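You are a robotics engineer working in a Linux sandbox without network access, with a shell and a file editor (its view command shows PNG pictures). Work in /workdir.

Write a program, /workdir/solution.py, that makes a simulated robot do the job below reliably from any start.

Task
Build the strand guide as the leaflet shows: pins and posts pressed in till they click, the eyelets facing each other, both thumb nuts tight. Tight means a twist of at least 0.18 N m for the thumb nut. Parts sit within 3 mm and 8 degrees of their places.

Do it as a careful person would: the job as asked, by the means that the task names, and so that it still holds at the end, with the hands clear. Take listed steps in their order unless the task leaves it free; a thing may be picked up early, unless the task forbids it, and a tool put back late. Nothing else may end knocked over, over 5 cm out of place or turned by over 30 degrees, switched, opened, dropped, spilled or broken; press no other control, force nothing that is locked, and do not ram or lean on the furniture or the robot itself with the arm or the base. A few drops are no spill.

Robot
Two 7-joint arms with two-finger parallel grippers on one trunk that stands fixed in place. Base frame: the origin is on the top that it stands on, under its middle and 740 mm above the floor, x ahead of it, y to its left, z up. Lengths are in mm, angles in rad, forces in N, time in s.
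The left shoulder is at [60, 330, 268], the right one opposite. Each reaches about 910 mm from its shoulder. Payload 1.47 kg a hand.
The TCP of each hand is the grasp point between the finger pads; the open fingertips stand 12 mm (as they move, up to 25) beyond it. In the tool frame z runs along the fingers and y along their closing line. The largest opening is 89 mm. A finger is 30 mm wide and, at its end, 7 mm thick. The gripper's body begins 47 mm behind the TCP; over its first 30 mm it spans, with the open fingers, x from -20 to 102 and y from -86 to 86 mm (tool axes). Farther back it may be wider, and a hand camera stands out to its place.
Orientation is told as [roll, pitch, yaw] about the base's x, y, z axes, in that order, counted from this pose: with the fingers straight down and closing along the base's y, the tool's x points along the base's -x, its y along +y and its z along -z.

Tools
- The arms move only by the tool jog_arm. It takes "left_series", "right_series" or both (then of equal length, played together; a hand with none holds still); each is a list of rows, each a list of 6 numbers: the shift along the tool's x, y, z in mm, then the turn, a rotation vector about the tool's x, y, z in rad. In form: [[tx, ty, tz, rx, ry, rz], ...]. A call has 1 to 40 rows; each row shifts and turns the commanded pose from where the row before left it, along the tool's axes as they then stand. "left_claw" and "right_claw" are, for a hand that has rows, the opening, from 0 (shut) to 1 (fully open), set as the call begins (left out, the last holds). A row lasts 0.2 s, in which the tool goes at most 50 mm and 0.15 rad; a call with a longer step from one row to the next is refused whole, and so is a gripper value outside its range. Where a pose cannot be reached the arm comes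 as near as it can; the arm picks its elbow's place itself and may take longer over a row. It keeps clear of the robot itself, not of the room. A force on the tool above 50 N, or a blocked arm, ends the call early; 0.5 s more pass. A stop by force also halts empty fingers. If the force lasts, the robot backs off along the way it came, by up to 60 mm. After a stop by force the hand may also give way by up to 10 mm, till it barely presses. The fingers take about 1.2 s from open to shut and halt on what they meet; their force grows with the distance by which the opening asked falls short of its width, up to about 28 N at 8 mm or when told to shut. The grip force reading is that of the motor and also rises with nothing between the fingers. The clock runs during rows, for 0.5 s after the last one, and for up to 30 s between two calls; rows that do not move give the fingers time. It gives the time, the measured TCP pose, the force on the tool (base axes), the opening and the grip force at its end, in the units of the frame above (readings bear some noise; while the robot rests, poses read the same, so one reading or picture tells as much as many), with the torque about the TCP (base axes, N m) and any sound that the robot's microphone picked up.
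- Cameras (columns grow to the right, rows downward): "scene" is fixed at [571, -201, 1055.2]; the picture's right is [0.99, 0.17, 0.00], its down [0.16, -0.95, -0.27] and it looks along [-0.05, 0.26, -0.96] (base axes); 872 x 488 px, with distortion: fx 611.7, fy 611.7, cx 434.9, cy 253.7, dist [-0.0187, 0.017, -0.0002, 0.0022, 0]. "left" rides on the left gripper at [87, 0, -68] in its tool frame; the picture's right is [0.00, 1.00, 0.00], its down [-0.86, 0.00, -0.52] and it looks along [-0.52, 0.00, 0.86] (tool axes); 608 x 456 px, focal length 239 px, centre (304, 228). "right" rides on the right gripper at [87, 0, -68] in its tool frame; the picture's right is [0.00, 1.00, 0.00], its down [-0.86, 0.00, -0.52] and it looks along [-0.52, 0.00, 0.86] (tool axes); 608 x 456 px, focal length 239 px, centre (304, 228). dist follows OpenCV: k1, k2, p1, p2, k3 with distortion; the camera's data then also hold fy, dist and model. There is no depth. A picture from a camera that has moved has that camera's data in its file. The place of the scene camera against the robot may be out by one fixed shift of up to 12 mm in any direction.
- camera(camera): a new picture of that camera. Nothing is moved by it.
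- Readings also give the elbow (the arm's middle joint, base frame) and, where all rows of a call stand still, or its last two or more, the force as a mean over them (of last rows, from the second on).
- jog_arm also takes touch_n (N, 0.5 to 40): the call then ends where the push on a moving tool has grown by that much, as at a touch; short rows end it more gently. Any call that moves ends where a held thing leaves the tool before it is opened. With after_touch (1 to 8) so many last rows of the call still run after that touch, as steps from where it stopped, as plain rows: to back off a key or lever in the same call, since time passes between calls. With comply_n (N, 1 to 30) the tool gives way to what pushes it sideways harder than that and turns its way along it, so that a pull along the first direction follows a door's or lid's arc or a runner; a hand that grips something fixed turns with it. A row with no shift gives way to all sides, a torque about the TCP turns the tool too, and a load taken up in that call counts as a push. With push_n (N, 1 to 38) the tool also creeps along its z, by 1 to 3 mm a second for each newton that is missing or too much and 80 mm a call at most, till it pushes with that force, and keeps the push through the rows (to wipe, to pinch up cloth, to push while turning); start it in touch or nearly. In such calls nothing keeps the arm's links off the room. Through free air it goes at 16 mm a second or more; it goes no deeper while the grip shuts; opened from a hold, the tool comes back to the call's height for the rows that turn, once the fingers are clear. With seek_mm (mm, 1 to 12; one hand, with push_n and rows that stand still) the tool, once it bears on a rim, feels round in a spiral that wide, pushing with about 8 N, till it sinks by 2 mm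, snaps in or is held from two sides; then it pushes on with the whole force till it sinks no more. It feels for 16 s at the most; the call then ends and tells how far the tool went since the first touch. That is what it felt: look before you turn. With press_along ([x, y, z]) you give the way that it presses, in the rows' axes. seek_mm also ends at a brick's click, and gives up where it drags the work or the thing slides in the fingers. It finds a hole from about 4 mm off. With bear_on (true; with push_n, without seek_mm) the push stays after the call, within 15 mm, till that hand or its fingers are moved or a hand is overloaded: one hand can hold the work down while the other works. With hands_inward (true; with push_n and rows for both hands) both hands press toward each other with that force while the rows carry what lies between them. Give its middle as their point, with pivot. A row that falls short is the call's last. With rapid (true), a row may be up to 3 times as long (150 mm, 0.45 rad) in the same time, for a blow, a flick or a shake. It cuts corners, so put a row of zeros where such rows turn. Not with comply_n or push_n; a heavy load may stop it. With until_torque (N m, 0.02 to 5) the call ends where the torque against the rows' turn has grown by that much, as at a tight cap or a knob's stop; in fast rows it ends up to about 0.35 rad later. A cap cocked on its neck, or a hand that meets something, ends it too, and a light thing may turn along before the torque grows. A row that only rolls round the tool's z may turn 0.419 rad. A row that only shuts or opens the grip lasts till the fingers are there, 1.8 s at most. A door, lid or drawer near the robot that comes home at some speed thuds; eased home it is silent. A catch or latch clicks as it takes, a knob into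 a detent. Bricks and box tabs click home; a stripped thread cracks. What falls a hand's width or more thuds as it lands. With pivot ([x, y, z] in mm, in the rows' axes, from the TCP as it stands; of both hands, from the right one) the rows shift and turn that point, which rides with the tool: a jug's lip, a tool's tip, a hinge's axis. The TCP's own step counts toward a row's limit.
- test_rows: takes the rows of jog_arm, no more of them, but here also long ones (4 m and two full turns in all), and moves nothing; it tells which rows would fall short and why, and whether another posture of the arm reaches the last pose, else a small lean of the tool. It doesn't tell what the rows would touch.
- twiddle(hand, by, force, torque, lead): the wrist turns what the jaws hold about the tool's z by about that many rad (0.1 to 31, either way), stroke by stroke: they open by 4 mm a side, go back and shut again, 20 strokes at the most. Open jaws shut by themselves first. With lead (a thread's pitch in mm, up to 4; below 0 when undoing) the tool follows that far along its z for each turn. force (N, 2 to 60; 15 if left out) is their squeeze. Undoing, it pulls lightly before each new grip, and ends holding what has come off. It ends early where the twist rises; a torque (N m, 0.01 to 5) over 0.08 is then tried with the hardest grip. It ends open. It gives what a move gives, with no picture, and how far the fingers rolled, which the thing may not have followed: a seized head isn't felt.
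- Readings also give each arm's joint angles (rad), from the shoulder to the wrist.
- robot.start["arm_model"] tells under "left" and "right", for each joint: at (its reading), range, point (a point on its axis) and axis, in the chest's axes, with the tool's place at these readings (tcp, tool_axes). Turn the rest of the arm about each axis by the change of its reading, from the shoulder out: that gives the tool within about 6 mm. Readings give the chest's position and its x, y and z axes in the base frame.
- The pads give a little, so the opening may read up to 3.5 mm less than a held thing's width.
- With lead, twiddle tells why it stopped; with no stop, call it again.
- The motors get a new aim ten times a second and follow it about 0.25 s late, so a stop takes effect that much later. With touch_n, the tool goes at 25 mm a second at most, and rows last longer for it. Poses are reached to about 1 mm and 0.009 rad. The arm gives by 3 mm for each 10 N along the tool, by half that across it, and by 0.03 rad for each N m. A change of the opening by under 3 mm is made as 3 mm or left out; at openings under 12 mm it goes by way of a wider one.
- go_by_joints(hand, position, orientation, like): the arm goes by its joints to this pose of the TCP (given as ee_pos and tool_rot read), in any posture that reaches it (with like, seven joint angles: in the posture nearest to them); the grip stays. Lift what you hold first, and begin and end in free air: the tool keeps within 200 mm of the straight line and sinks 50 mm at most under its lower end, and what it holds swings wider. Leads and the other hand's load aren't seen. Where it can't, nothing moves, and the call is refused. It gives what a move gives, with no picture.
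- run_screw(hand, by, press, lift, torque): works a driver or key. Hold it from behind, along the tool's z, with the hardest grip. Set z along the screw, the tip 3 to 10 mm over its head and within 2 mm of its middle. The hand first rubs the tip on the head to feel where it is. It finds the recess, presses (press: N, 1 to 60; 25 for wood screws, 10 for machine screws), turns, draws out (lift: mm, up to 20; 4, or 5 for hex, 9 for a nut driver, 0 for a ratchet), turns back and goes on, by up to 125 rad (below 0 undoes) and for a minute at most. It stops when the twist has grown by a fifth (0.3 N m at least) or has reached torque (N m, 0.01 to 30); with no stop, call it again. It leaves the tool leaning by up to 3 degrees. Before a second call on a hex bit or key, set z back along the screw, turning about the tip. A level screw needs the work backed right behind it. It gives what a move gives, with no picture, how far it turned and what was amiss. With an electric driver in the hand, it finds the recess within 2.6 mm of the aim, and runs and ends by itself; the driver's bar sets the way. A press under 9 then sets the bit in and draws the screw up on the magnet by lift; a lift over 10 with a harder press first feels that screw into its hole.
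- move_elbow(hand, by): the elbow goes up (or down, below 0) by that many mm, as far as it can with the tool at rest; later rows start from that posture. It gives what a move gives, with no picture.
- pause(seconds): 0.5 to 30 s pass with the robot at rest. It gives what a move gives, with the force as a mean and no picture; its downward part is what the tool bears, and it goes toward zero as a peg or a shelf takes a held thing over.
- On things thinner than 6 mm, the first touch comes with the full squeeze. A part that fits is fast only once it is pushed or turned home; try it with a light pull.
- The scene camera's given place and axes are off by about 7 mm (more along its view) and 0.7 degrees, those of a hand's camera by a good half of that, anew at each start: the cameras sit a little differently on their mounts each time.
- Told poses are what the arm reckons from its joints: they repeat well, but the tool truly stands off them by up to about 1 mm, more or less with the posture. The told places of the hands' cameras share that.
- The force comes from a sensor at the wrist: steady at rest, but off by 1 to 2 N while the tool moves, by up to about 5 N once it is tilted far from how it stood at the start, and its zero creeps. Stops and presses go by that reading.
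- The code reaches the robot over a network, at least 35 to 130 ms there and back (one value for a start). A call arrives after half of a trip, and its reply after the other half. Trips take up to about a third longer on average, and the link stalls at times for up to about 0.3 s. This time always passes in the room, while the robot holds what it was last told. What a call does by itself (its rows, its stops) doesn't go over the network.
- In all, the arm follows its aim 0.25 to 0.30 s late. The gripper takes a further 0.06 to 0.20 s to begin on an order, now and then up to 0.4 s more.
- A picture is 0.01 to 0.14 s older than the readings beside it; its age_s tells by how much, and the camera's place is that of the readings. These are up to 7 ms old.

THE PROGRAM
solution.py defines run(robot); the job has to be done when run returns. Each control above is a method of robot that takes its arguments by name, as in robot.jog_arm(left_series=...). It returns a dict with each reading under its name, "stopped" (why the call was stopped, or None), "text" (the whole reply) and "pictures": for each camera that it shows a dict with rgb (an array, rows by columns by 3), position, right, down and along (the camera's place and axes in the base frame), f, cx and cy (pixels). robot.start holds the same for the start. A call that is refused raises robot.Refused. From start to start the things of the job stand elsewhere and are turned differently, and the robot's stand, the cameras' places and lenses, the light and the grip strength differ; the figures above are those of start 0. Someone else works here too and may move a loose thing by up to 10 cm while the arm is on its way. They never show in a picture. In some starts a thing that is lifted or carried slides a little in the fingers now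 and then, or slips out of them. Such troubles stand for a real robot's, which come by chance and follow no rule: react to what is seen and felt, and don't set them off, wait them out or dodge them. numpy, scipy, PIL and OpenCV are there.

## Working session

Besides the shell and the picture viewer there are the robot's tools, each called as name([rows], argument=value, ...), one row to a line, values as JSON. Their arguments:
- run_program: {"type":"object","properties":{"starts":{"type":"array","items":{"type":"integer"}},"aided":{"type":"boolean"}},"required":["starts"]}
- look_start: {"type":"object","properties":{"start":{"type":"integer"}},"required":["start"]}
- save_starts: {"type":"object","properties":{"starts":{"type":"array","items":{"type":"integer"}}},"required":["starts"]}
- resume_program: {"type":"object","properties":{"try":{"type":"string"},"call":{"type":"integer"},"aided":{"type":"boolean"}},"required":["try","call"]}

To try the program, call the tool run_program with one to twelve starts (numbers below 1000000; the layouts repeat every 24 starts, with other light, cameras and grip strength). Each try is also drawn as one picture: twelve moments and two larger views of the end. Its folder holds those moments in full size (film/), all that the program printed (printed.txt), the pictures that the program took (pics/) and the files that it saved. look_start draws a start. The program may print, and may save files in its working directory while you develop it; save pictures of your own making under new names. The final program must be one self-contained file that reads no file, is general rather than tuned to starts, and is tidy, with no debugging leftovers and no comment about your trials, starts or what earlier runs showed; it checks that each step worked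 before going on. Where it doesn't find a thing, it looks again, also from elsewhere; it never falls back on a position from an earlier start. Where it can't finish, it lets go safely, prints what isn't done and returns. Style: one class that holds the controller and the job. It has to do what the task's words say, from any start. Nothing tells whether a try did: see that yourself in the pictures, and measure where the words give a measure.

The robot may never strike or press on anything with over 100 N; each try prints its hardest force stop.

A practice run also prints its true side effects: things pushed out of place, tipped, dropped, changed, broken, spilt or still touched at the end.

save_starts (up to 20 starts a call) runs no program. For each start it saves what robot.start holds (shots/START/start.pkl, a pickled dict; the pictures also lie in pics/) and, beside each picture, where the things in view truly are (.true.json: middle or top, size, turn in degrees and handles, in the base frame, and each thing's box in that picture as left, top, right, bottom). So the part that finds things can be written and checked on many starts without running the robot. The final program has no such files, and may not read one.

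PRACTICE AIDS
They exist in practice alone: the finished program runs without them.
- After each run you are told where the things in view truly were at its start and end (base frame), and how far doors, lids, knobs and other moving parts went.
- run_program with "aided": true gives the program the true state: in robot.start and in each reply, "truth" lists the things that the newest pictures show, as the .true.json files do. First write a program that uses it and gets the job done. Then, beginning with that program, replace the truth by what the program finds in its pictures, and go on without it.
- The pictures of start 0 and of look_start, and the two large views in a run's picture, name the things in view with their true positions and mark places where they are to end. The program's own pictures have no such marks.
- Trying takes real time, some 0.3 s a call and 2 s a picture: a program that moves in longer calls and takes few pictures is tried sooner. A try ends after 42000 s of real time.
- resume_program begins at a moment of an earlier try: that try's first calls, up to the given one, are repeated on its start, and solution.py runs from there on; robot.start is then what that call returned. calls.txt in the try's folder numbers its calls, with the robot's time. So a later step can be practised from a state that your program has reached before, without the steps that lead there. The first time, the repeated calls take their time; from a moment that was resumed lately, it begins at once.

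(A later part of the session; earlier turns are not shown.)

run_program(starts=[240,241,242,243,244,247])

```text
start 240: the program ran to its end; ended at 1070 s after 586 calls; force stops 0; side effects: none; picture: runs/039_start240/film.png
truly, at the start (base frame, mm): strand guide base middle [444.0, 113.0, 29.0], turned 36.0 degrees; grooved roller middle [266.0, -274.0, 11.0], turned 41.0 degrees; grooved roller middle [327.0, -221.0, 11.0], turned 41.0 degrees; grooved roller middle [387.0, -168.0, 11.0], turned 41.0 degrees; grooved roller middle [247.0, -191.0, 11.0], turned 41.0 degrees; grooved roller middle [307.0, -138.0, 11.0], turned 41.0 degrees; spacer sleeve middle [780.0, 197.0, 15.0], turned 49.0 degrees; spacer sleeve middle [822.0, 245.0, 15.0], turned 49.0 degrees; roller guard middle [685.0, 321.0, 33.0], turned 49.0 degrees; axle pin middle [143.0, -163.0, 25.0], turned 41.0 degrees; axle pin middle [180.0, -130.0, 25.0], turned 41.0 degrees; axle pin middle [218.0, -97.0, 25.0], turned 41.0 degrees; axle pin middle [256.0, -64.0, 25.0], turned 41.0 degrees; axle pin middle [293.0, -31.0, 25.0], turned 41.0 degrees; eyelet post middle [729.0, 237.0, 22.0], turned 49.0 degrees; thumb nut middle [731.0, 155.0, 12.0], turned 49.0 degrees
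truly, at the end (base frame, mm): strand guide base middle [440.0, 119.0, 29.0], turned 34.0 degrees; grooved roller middle [400.0, 72.0, 31.0], turned 75.0 degrees; grooved roller middle [499.0, 139.0, 31.0], turned 155.0 degrees; grooved roller middle [406.0, 116.0, 31.0], turned -85.0 degrees; grooved roller middle [449.0, 106.0, 31.0], turned 125.0 degrees; grooved roller middle [455.0, 150.0, 31.0], turned -115.0 degrees; spacer sleeve middle [484.0, 188.0, 29.0], turned -76.0 degrees; spacer sleeve middle [360.0, 104.0, 29.0], turned -36.0 degrees; roller guard middle [440.0, 121.0, 52.0], turned 34.0 degrees; axle pin middle [399.0, 72.0, 28.0], turned -5.0 degrees; axle pin middle [449.0, 106.0, 28.0], turned -65.0 degrees; axle pin middle [499.0, 139.0, 28.0], turned -176.0 degrees; axle pin middle [406.0, 116.0, 28.0], turned -105.0 degrees; axle pin middle [455.0, 150.0, 28.0], turned -135.0 degrees; eyelet post middle [528.0, 179.0, 25.0], turned 32.0 degrees; thumb nut middle [484.0, 188.0, 53.0], turned 172.0 degrees
The strand guide is built.

start 241: the program ran to its end; ended at 1111 s after 593 calls; force stops 0; side effects: none; picture: runs/039_start241/film.png
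truly, at the start (base frame, mm): strand guide base middle [427.0, 151.0, 29.0], turned 43.0 degrees; grooved roller middle [270.0, -263.0, 11.0], turned 39.0 degrees; grooved roller middle [332.0, -213.0, 11.0], turned 39.0 degrees; grooved roller middle [394.0, -163.0, 11.0], turned 39.0 degrees; grooved roller middle [254.0, -180.0, 11.0], turned 39.0 degrees; grooved roller middle [316.0, -130.0, 11.0], turned 39.0 degrees; spacer sleeve middle [771.0, 208.0, 15.0], turned 53.0 degrees; spacer sleeve middle [810.0, 259.0, 15.0], turned 53.0 degrees; roller guard middle [668.0, 325.0, 33.0], turned 53.0 degrees; axle pin middle [151.0, -148.0, 25.0], turned 39.0 degrees; axle pin middle [189.0, -116.0, 25.0], turned 39.0 degrees; axle pin middle [228.0, -85.0, 25.0], turned 39.0 degrees; axle pin middle [267.0, -53.0, 25.0], turned 39.0 degrees; axle pin middle [306.0, -22.0, 25.0], turned 39.0 degrees; eyelet post middle [717.0, 245.0, 22.0], turned 53.0 degrees; thumb nut middle [726.0, 164.0, 12.0], turned 53.0 degrees
truly, at the end (base frame, mm): strand guide base middle [425.0, 153.0, 29.0], turned 43.0 degrees; grooved roller middle [393.0, 100.0, 31.0], turned 82.0 degrees; grooved roller middle [436.0, 140.0, 31.0], turned -28.0 degrees; grooved roller middle [393.0, 144.0, 31.0], turned 22.0 degrees; grooved roller middle [480.0, 182.0, 31.0], turned -158.0 degrees; grooved roller middle [436.0, 185.0, 31.0], turned 22.0 degrees; spacer sleeve middle [458.0, 228.0, 29.0], turned -13.0 degrees; spacer sleeve middle [350.0, 125.0, 29.0], turned -32.0 degrees; roller guard middle [424.0, 155.0, 52.0], turned 44.0 degrees; axle pin middle [393.0, 100.0, 28.0], turned 123.0 degrees; axle pin middle [437.0, 141.0, 28.0], turned -38.0 degrees; axle pin middle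 [480.0, 182.0, 28.0], turned -68.0 degrees; axle pin middle [392.0, 144.0, 28.0], turned 2.0 degrees; axle pin middle [436.0, 185.0, 28.0], turned 152.0 degrees; eyelet post middle [502.0, 226.0, 25.0], turned -137.0 degrees; thumb nut middle [458.0, 228.0, 53.0], turned 146.0 degrees
The strand guide is built.

start 242: the program ran to its end; ended at 1113 s after 605 calls; force stops 2, the hardest at 50 N; side effects: none; picture: runs/039_start242/film.png
truly, at the start (base frame, mm): strand guide base middle [455.0, 130.0, 29.0], turned 57.0 degrees; grooved roller middle [247.0, -273.0, 11.0], turned 38.0 degrees; grooved roller middle [310.0, -223.0, 11.0], turned 38.0 degrees; grooved roller middle [373.0, -173.0, 11.0], turned 38.0 degrees; grooved roller middle [232.0, -189.0, 11.0], turned 38.0 degrees; grooved roller middle [295.0, -139.0, 11.0], turned 38.0 degrees; spacer sleeve middle [758.0, 187.0, 15.0], turned 40.0 degrees; spacer sleeve middle [806.0, 228.0, 15.0], turned 40.0 degrees; roller guard middle [683.0, 324.0, 33.0], turned 40.0 degrees; axle pin middle [129.0, -156.0, 25.0], turned 38.0 degrees; axle pin middle [169.0, -125.0, 25.0], turned 38.0 degrees; axle pin middle [208.0, -94.0, 25.0], turned 38.0 degrees; axle pin middle [247.0, -63.0, 25.0], turned 38.0 degrees; axle pin middle [286.0, -32.0, 25.0], turned 38.0 degrees; eyelet post middle [713.0, 235.0, 22.0], turned 40.0 degrees; thumb nut middle [703.0, 154.0, 12.0], turned 40.0 degrees
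truly, at the end (base frame, mm): strand guide base middle [453.0, 133.0, 29.0], turned 56.0 degrees; grooved roller middle [433.0, 75.0, 31.0], turned -36.0 degrees; grooved roller middle [500.0, 173.0, 31.0], turned -76.0 degrees; grooved roller middle [423.0, 117.0, 31.0], turned -125.0 degrees; grooved roller middle [467.0, 124.0, 31.0], turned 144.0 degrees; grooved roller middle [456.0, 167.0, 31.0], turned -155.0 degrees; spacer sleeve middle [468.0, 213.0, 29.0], turned -34.0 degrees; spacer sleeve middle [384.0, 90.0, 29.0], turned -34.0 degrees; roller guard middle [451.0, 133.0, 52.0], turned 56.0 degrees; axle pin middle [433.0, 74.0, 28.0], turned -16.0 degrees; axle pin middle [466.0, 124.0, 28.0], turned -56.0 degrees; axle pin middle [500.0, 174.0, 28.0], turned 146.0 degrees; axle pin middle [422.0, 118.0, 28.0], turned -145.0 degrees; axle pin middle [456.0, 167.0, 28.0], turned 175.0 degrees; eyelet post middle [512.0, 221.0, 25.0], turned 55.0 degrees; thumb nut middle [468.0, 213.0, 53.0], turned -165.0 degrees
The strand guide is built.

start 243: the program ran to its end; ended at 1049 s after 581 calls; force stops 0; side effects: none; picture: runs/039_start243/film.png
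truly, at the start (base frame, mm): strand guide base middle [451.0, 139.0, 29.0], turned 30.0 degrees; grooved roller middle [302.0, -280.0, 11.0], turned 44.0 degrees; grooved roller middle [360.0, -225.0, 11.0], turned 44.0 degrees; grooved roller middle [418.0, -170.0, 11.0], turned 44.0 degrees; grooved roller middle [279.0, -198.0, 11.0], turned 44.0 degrees; grooved roller middle [337.0, -143.0, 11.0], turned 44.0 degrees; spacer sleeve middle [793.0, 204.0, 15.0], turned 55.0 degrees; spacer sleeve middle [830.0, 256.0, 15.0], turned 55.0 degrees; roller guard middle [687.0, 318.0, 33.0], turned 55.0 degrees; axle pin middle [174.0, -174.0, 25.0], turned 44.0 degrees; axle pin middle [210.0, -140.0, 25.0], turned 44.0 degrees; axle pin middle [246.0, -106.0, 25.0], turned 44.0 degrees; axle pin middle [283.0, -71.0, 25.0], turned 44.0 degrees; axle pin middle [319.0, -37.0, 25.0], turned 44.0 degrees; eyelet post middle [738.0, 238.0, 22.0], turned 55.0 degrees; thumb nut middle [749.0, 158.0, 12.0], turned 55.0 degrees
truly, at the end (base frame, mm): strand guide base middle [449.0, 142.0, 29.0], turned 29.0 degrees; grooved roller middle [405.0, 98.0, 31.0], turned 83.0 degrees; grooved roller middle [510.0, 157.0, 31.0], turned 83.0 degrees; grooved roller middle [415.0, 142.0, 31.0], turned 73.0 degrees; grooved roller middle [457.0, 128.0, 31.0], turned 153.0 degrees; grooved roller middle [467.0, 171.0, 31.0], turned 43.0 degrees; spacer sleeve middle [499.0, 207.0, 29.0], turned -46.0 degrees; spacer sleeve middle [368.0, 134.0, 29.0], turned -46.0 degrees; roller guard middle [448.0, 144.0, 52.0], turned 30.0 degrees; axle pin middle [405.0, 98.0, 28.0], turned 103.0 degrees; axle pin middle [457.0, 128.0, 28.0], turned -58.0 degrees; axle pin middle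 [509.0, 157.0, 28.0], turned -7.0 degrees; axle pin middle [415.0, 142.0, 28.0], turned 54.0 degrees; axle pin middle [467.0, 171.0, 28.0], turned 142.0 degrees; eyelet post middle [541.0, 194.0, 25.0], turned 29.0 degrees; thumb nut middle [499.0, 207.0, 53.0], turned -28.0 degrees
The strand guide is built.

start 244: the program ran to its end; ended at 1506 s after 800 calls; force stops 0; side effects: none; picture: runs/039_start244/film.png
truly, at the start (base frame, mm): strand guide base middle [348.0, 120.0, 29.0], turned 53.0 degrees; grooved roller middle [198.0, -284.0, 11.0], turned 40.0 degrees; grooved roller middle [259.0, -233.0, 11.0], turned 40.0 degrees; grooved roller middle [321.0, -182.0, 11.0], turned 40.0 degrees; grooved roller middle [180.0, -201.0, 11.0], turned 40.0 degrees; grooved roller middle [242.0, -150.0, 11.0], turned 40.0 degrees; spacer sleeve middle [701.0, 172.0, 15.0], turned 37.0 degrees; spacer sleeve middle [752.0, 211.0, 15.0], turned 37.0 degrees; roller guard middle [635.0, 314.0, 33.0], turned 37.0 degrees; axle pin middle [77.0, -170.0, 25.0], turned 40.0 degrees; axle pin middle [115.0, -138.0, 25.0], turned 40.0 degrees; axle pin middle [154.0, -106.0, 25.0], turned 40.0 degrees; axle pin middle [192.0, -74.0, 25.0], turned 40.0 degrees; axle pin middle [231.0, -42.0, 25.0], turned 40.0 degrees; eyelet post middle [660.0, 223.0, 22.0], turned 37.0 degrees; thumb nut middle [645.0, 143.0, 12.0], turned 37.0 degrees
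truly, at the end (base frame, mm): strand guide base middle [347.0, 120.0, 29.0], turned 53.0 degrees; grooved roller middle [325.0, 62.0, 31.0], turned 63.0 degrees; grooved roller middle [360.0, 110.0, 31.0], turned 154.0 degrees; grooved roller middle [316.0, 106.0, 31.0], turned -66.0 degrees; grooved roller middle [396.0, 158.0, 31.0], turned 43.0 degrees; grooved roller middle [352.0, 154.0, 31.0], turned -17.0 degrees; spacer sleeve middle [366.0, 199.0, 29.0], turned -157.0 degrees; spacer sleeve middle [277.0, 78.0, 29.0], turned -76.0 degrees; roller guard middle [345.0, 121.0, 52.0], turned 54.0 degrees; axle pin middle [325.0, 62.0, 28.0], turned -17.0 degrees; axle pin middle [360.0, 110.0, 28.0], turned -113.0 degrees; axle pin middle [396.0, 158.0, 28.0], turned -139.0 degrees; axle pin middle [316.0, 106.0, 28.0], turned -97.0 degrees; axle pin middle [352.0, 154.0, 28.0], turned 14.0 degrees; eyelet post middle [410.0, 205.0, 25.0], turned -127.0 degrees; thumb nut middle [366.0, 199.0, 53.0], turned 126.0 degrees
Setback: the pin has left the fingers.
Setback: the fingers missed the pin.
Setback: the fingers missed the pin.
Setback: the pin had to be laid in the open first.
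Setback: the nut has left the fingers.
The strand guide is built.

start 247: the program ran to its end; ended at 1152 s after 630 calls; force stops 1, the hardest at 50 N; side effects: none; picture: runs/039_start247/film.png
truly, at the start (base frame, mm): strand guide base middle [430.0, 141.0, 29.0], turned 46.0 degrees; grooved roller middle [250.0, -268.0, 11.0], turned 31.0 degrees; grooved roller middle [319.0, -227.0, 11.0], turned 31.0 degrees; grooved roller middle [387.0, -186.0, 11.0], turned 31.0 degrees; grooved roller middle [246.0, -183.0, 11.0], turned 31.0 degrees; grooved roller middle [314.0, -142.0, 11.0], turned 31.0 degrees; spacer sleeve middle [769.0, 167.0, 15.0], turned 40.0 degrees; spacer sleeve middle [818.0, 209.0, 15.0], turned 40.0 degrees; roller guard middle [695.0, 305.0, 33.0], turned 40.0 degrees; axle pin middle [148.0, -136.0, 25.0], turned 31.0 degrees; axle pin middle [191.0, -111.0, 25.0], turned 31.0 degrees; axle pin middle [234.0, -85.0, 25.0], turned 31.0 degrees; axle pin middle [277.0, -59.0, 25.0], turned 31.0 degrees; axle pin middle [320.0, -34.0, 25.0], turned 31.0 degrees; eyelet post middle [724.0, 215.0, 22.0], turned 40.0 degrees; thumb nut middle [714.0, 134.0, 12.0], turned 40.0 degrees
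truly, at the end (base frame, mm): strand guide base middle [429.0, 142.0, 29.0], turned 47.0 degrees; grooved roller middle [399.0, 88.0, 31.0], turned -33.0 degrees; grooved roller middle [441.0, 131.0, 31.0], turned -143.0 degrees; grooved roller middle [396.0, 132.0, 31.0], turned -33.0 degrees; grooved roller middle [482.0, 175.0, 31.0], turned -163.0 degrees; grooved roller middle [438.0, 176.0, 31.0], turned 17.0 degrees; spacer sleeve middle [458.0, 219.0, 29.0], turned -13.0 degrees; spacer sleeve middle [355.0, 110.0, 29.0], turned -44.0 degrees; roller guard middle [428.0, 144.0, 52.0], turned 47.0 degrees; axle pin middle [400.0, 87.0, 28.0], turned -172.0 degrees; axle pin middle [441.0, 131.0, 28.0], turned -33.0 degrees; axle pin middle [482.0, 175.0, 28.0], turned -43.0 degrees; axle pin middle [396.0, 132.0, 28.0], turned 28.0 degrees; axle pin middle [437.0, 175.0, 28.0], turned 147.0 degrees; eyelet post middle [502.0, 219.0, 25.0], turned 46.0 degrees; thumb nut middle [457.0, 219.0, 53.0], turned 143.0 degrees
Setback: the roller has left the fingers.
The strand guide is built.
```

```bash
cd /workdir; cmp final.py solution.py && echo same; ls runs/039_start240 runs/039_start240/film; ls runs/039_start240/pics | tail -4; grep -i "twiddle" runs/039_start240/calls.txt | cut -c1-330; grep -c "" runs/039_start240/calls.txt; grep -i "snap\|click" runs/039_start240/calls.txt | cut -c1-200 | head -3
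```

```text
same
runs/039_start240:
calls.txt
film
film.png
pics
printed.txt
solution.py

runs/039_start240/film:
00_0s.png
01_37s.png
02_86s.png
03_126s.png
04_175s.png
05_245s.png
06_305s.png
07_423s.png
08_583s.png
09_759s.png
10_907s.png
11_1070s.png
622_left.json
622_left.png
635_left.json
635_left.png
528 758.8 s twiddle
530 816.2 s twiddle
532 858.7 s twiddle
574 959.5 s twiddle
576 1017.0 s twiddle
578 1059.9 s twiddle
586
```

```bash
cd /workdir; cmp solution.py final.py && echo same; ls runs | tail -8; ls runs/039_start240
```

```text
same
038_start23
038_start6
039_start240
039_start241
039_start242
039_start243
039_start244
039_start247
calls.txt
film
film.png
pics
printed.txt
solution.py
```

run_program(starts=[248,249,250,251])

```text
start 248: the program ran to its end; ended at 628 s after 472 calls; force stops 0; side effects: none; picture: runs/040_start248/film.png
truly, at the start (base frame, mm): strand guide base middle [433.0, -115.0, 29.0], turned 72.0 degrees; grooved roller middle [587.0, -509.0, 11.0], turned 89.0 degrees; grooved roller middle [588.0, -429.0, 11.0], turned 89.0 degrees; grooved roller middle [589.0, -349.0, 11.0], turned 89.0 degrees; grooved roller middle [512.0, -468.0, 11.0], turned 89.0 degrees; grooved roller middle [514.0, -388.0, 11.0], turned 89.0 degrees; spacer sleeve middle [604.0, 197.0, 15.0], turned 103.0 degrees; spacer sleeve middle [589.0, 259.0, 15.0], turned 103.0 degrees; roller guard middle [448.0, 193.0, 33.0], turned 103.0 degrees; axle pin middle [421.0, -526.0, 25.0], turned 89.0 degrees; axle pin middle [422.0, -476.0, 25.0], turned 89.0 degrees; axle pin middle [423.0, -426.0, 25.0], turned 89.0 degrees; axle pin middle [424.0, -376.0, 25.0], turned 89.0 degrees; axle pin middle [425.0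, -326.0, 25.0], turned 89.0 degrees; eyelet post middle [542.0, 179.0, 22.0], turned 103.0 degrees; thumb nut middle [609.0, 133.0, 12.0], turned 103.0 degrees
truly, at the end (base frame, mm): strand guide base middle [433.0, -115.0, 29.0], turned 72.0 degrees; grooved roller middle [587.0, -509.0, 11.0], turned 89.0 degrees; grooved roller middle [588.0, -429.0, 11.0], turned 89.0 degrees; grooved roller middle [589.0, -349.0, 11.0], turned 89.0 degrees; grooved roller middle [512.0, -468.0, 11.0], turned 89.0 degrees; grooved roller middle [514.0, -388.0, 11.0], turned 89.0 degrees; spacer sleeve middle [604.0, 197.0, 15.0], turned 103.0 degrees; spacer sleeve middle [589.0, 259.0, 15.0], turned 103.0 degrees; roller guard middle [448.0, 193.0, 33.0], turned 103.0 degrees; axle pin middle [433.0, -176.0, 33.0], turned -29.0 degrees; axle pin middle [449.0, -120.0, 28.0], turned -129.0 degrees; axle pin middle [467.0, -63.0, 28.0], turned -120.0 degrees; axle pin middle [408.0, -138.0, 28.0], turned -59.0 degrees; axle pin middle [427.0, -81.0, 28.0], turned -159.0 degrees; eyelet post middle [542.0, 179.0, 22.0], turned 103.0 degrees; thumb nut middle [609.0, 133.0, 12.0], turned 103.0 degrees
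Setback: the pin has left the fingers.
Setback: the pin did not click.
Setback: the pin did not click.
Setback: the pin did not click.
Setback: the pin did not click.
Setback: the pin did not click.
Setback: the pin did not click.
Setback: the pin did not click.
Setback: the pin did not click.
Setback: the pin did not click.
Stopped: the pin could not be set. Not done: pin, roller, roller, roller, roller, roller, post, post, sleeve, sleeve, guard, nut, nut.

start 249: the program ran to its end; ended at 1739 s after 859 calls; force stops 0; side effects: none; picture: runs/040_start249/film.png
truly, at the start (base frame, mm): strand guide base middle [416.0, 125.0, 29.0], turned 48.0 degrees; grooved roller middle [276.0, -268.0, 11.0], turned 48.0 degrees; grooved roller middle [329.0, -208.0, 11.0], turned 48.0 degrees; grooved roller middle [382.0, -148.0, 11.0], turned 48.0 degrees; grooved roller middle [246.0, -189.0, 11.0], turned 48.0 degrees; grooved roller middle [299.0, -129.0, 11.0], turned 48.0 degrees; spacer sleeve middle [767.0, 209.0, 15.0], turned 48.0 degrees; spacer sleeve middle [810.0, 257.0, 15.0], turned 48.0 degrees; roller guard middle [675.0, 336.0, 33.0], turned 48.0 degrees; axle pin middle [139.0, -174.0, 25.0], turned 48.0 degrees; axle pin middle [172.0, -136.0, 25.0], turned 48.0 degrees; axle pin middle [205.0, -99.0, 25.0], turned 48.0 degrees; axle pin middle [239.0, -61.0, 25.0], turned 48.0 degrees; axle pin middle [272.0, -24.0, 25.0], turned 48.0 degrees; eyelet post middle [717.0, 251.0, 22.0], turned 48.0 degrees; thumb nut middle [717.0, 169.0, 12.0], turned 48.0 degrees
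truly, at the end (base frame, mm): strand guide base middle [410.0, 124.0, 29.0], turned 47.0 degrees; grooved roller middle [382.0, 70.0, 31.0], turned 96.0 degrees; grooved roller middle [464.0, 157.0, 31.0], turned -84.0 degrees; grooved roller middle [419.0, 158.0, 31.0], turned -125.0 degrees; grooved roller middle [422.0, 113.0, 31.0], turned -173.0 degrees; grooved roller middle [378.0, 114.0, 31.0], turned -114.0 degrees; spacer sleeve middle [438.0, 201.0, 29.0], turned 145.0 degrees; spacer sleeve middle [336.0, 92.0, 29.0], turned 105.0 degrees; roller guard middle [410.0, 126.0, 52.0], turned 46.0 degrees; axle pin middle [381.0, 70.0, 28.0], turned 5.0 degrees; axle pin middle [422.0, 113.0, 28.0], turned -45.0 degrees; axle pin middle [464.0, 157.0, 28.0], turned 165.0 degrees; axle pin middle [378.0, 114.0, 28.0], turned -125.0 degrees; axle pin middle [419.0, 158.0, 28.0], turned -165.0 degrees; eyelet post middle [483.0, 202.0, 25.0], turned 47.0 degrees; thumb nut middle [439.0, 201.0, 53.0], turned 135.0 degrees
Setback: the guard does not go on.
Setback: the guard does not go on.
Setback: the guard does not go on.
The strand guide is built.

start 250: the program ran to its end; ended at 1357 s after 713 calls; force stops 0; side effects: none; picture: runs/040_start250/film.png
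truly, at the start (base frame, mm): strand guide base middle [359.0, 108.0, 29.0], turned 42.0 degrees; grooved roller middle [210.0, -267.0, 11.0], turned 41.0 degrees; grooved roller middle [270.0, -214.0, 11.0], turned 41.0 degrees; grooved roller middle [330.0, -161.0, 11.0], turned 41.0 degrees; grooved roller middle [191.0, -184.0, 11.0], turned 41.0 degrees; grooved roller middle [251.0, -131.0, 11.0], turned 41.0 degrees; spacer sleeve middle [689.0, 195.0, 15.0], turned 48.0 degrees; spacer sleeve middle [732.0, 242.0, 15.0], turned 48.0 degrees; roller guard middle [596.0, 321.0, 33.0], turned 48.0 degrees; axle pin middle [86.0, -156.0, 25.0], turned 41.0 degrees; axle pin middle [124.0, -123.0, 25.0], turned 41.0 degrees; axle pin middle [161.0, -90.0, 25.0], turned 41.0 degrees; axle pin middle [199.0, -57.0, 25.0], turned 41.0 degrees; axle pin middle [236.0, -24.0, 25.0], turned 41.0 degrees; eyelet post middle [639.0, 236.0, 22.0], turned 48.0 degrees; thumb nut middle [639.0, 154.0, 12.0], turned 48.0 degrees
truly, at the end (base frame, mm): strand guide base middle [358.0, 108.0, 29.0], turned 42.0 degrees; grooved roller middle [325.0, 56.0, 31.0], turned -97.0 degrees; grooved roller middle [414.0, 136.0, 31.0], turned -147.0 degrees; grooved roller middle [325.0, 101.0, 31.0], turned -26.0 degrees; grooved roller middle [369.0, 96.0, 31.0], turned 52.0 degrees; grooved roller middle [370.0, 141.0, 31.0], turned 3.0 degrees; spacer sleeve middle [393.0, 182.0, 29.0], turned 170.0 degrees; spacer sleeve middle [282.0, 82.0, 29.0], turned -64.0 degrees; roller guard middle [357.0, 110.0, 52.0], turned 42.0 degrees; axle pin middle [325.0, 56.0, 28.0], turned -7.0 degrees; axle pin middle [369.0, 96.0, 28.0], turned -77.0 degrees; axle pin middle [414.0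, 136.0, 28.0], turned -77.0 degrees; axle pin middle [325.0, 100.0, 28.0], turned 12.0 degrees; axle pin middle [369.0, 141.0, 28.0], turned -86.0 degrees; eyelet post middle [437.0, 179.0, 25.0], turned 43.0 degrees; thumb nut middle [393.0, 182.0, 53.0], turned -65.0 degrees
Setback: the roller is not where it was.
Setback: the nut has left the fingers.
Setback: the nut has left the fingers.
The strand guide is built.

start 251: the program ran to its end; ended at 1118 s after 611 calls; force stops 0; side effects: none; picture: runs/040_start251/film.png
truly, at the start (base frame, mm): strand guide base middle [443.0, 132.0, 29.0], turned 52.0 degrees; grooved roller middle [274.0, -272.0, 11.0], turned 43.0 degrees; grooved roller middle [333.0, -217.0, 11.0], turned 43.0 degrees; grooved roller middle [392.0, -163.0, 11.0], turned 43.0 degrees; grooved roller middle [253.0, -189.0, 11.0], turned 43.0 degrees; grooved roller middle [312.0, -135.0, 11.0], turned 43.0 degrees; spacer sleeve middle [766.0, 194.0, 15.0], turned 43.0 degrees; spacer sleeve middle [813.0, 237.0, 15.0], turned 43.0 degrees; roller guard middle [686.0, 328.0, 33.0], turned 43.0 degrees; axle pin middle [148.0, -164.0, 25.0], turned 43.0 degrees; axle pin middle [184.0, -130.0, 25.0], turned 43.0 degrees; axle pin middle [221.0, -96.0, 25.0], turned 43.0 degrees; axle pin middle [258.0, -62.0, 25.0], turned 43.0 degrees; axle pin middle [295.0, -28.0, 25.0], turned 43.0 degrees; eyelet post middle [720.0, 239.0, 22.0], turned 43.0 degrees; thumb nut middle [713.0, 158.0, 12.0], turned 43.0 degrees
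truly, at the end (base frame, mm): strand guide base middle [440.0, 136.0, 29.0], turned 50.0 degrees; grooved roller middle [414.0, 80.0, 31.0], turned 93.0 degrees; grooved roller middle [491.0, 172.0, 31.0], turned 152.0 degrees; grooved roller middle [408.0, 124.0, 31.0], turned 143.0 degrees; grooved roller middle [452.0, 126.0, 31.0], turned 144.0 degrees; grooved roller middle [446.0, 170.0, 32.0], turned 113.0 degrees; spacer sleeve middle [463.0, 215.0, 29.0], turned -67.0 degrees; spacer sleeve middle [368.0, 100.0, 29.0], turned -37.0 degrees; roller guard middle [439.0, 138.0, 52.0], turned 50.0 degrees; axle pin middle [414.0, 80.0, 28.0], turned 3.0 degrees; axle pin middle [452.0, 126.0, 28.0], turned -56.0 degrees; axle pin middle [491.0, 172.0, 28.0], turned 53.0 degrees; axle pin middle [408.0, 124.0, 28.0], turned 124.0 degrees; axle pin middle [446.0, 170.0, 29.0], turned 163.0 degrees; eyelet post middle [507.0, 218.0, 25.0], turned -129.0 degrees; thumb nut middle [463.0, 214.0, 53.0], turned 135.0 degrees
The strand guide is built.
```

```bash
cd /workdir; ls runs/040_start248/pics | wc -l; ls runs/040_start248/pics | tail -50; wc -l runs/040_start248/calls.txt; ls src; wc -l src/*
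```

```text
114
199_right.json
199_right.png
213_right.json
213_right.png
216_right.json
216_right.png
219_right.json
219_right.png
222_right.json
222_right.png
226_right.json
226_right.png
239_right.json
239_right.png
241_right.json
241_right.png
261_right.json
261_right.png
288_right.json
288_right.png
293_right.json
293_right.png
317_right.json
317_right.png
321_right.json
321_right.png
345_right.json
345_right.png
350_right.json
350_right.png
374_right.json
374_right.png
378_right.json
378_right.png
402_right.json
402_right.png
406_right.json
406_right.png
431_right.json
431_right.png
435_right.json
435_right.png
460_right.json
460_right.png
464_right.json
464_right.png
489_right.json
489_right.png
493_right.json
493_right.png
472 runs/040_start248/calls.txt
a_geometry.py
b_vision.py
c_motion.py
d_job.py
  432 src/a_geometry.py
  404 src/b_vision.py
  243 src/c_motion.py
  791 src/d_job.py
 1870 total
```

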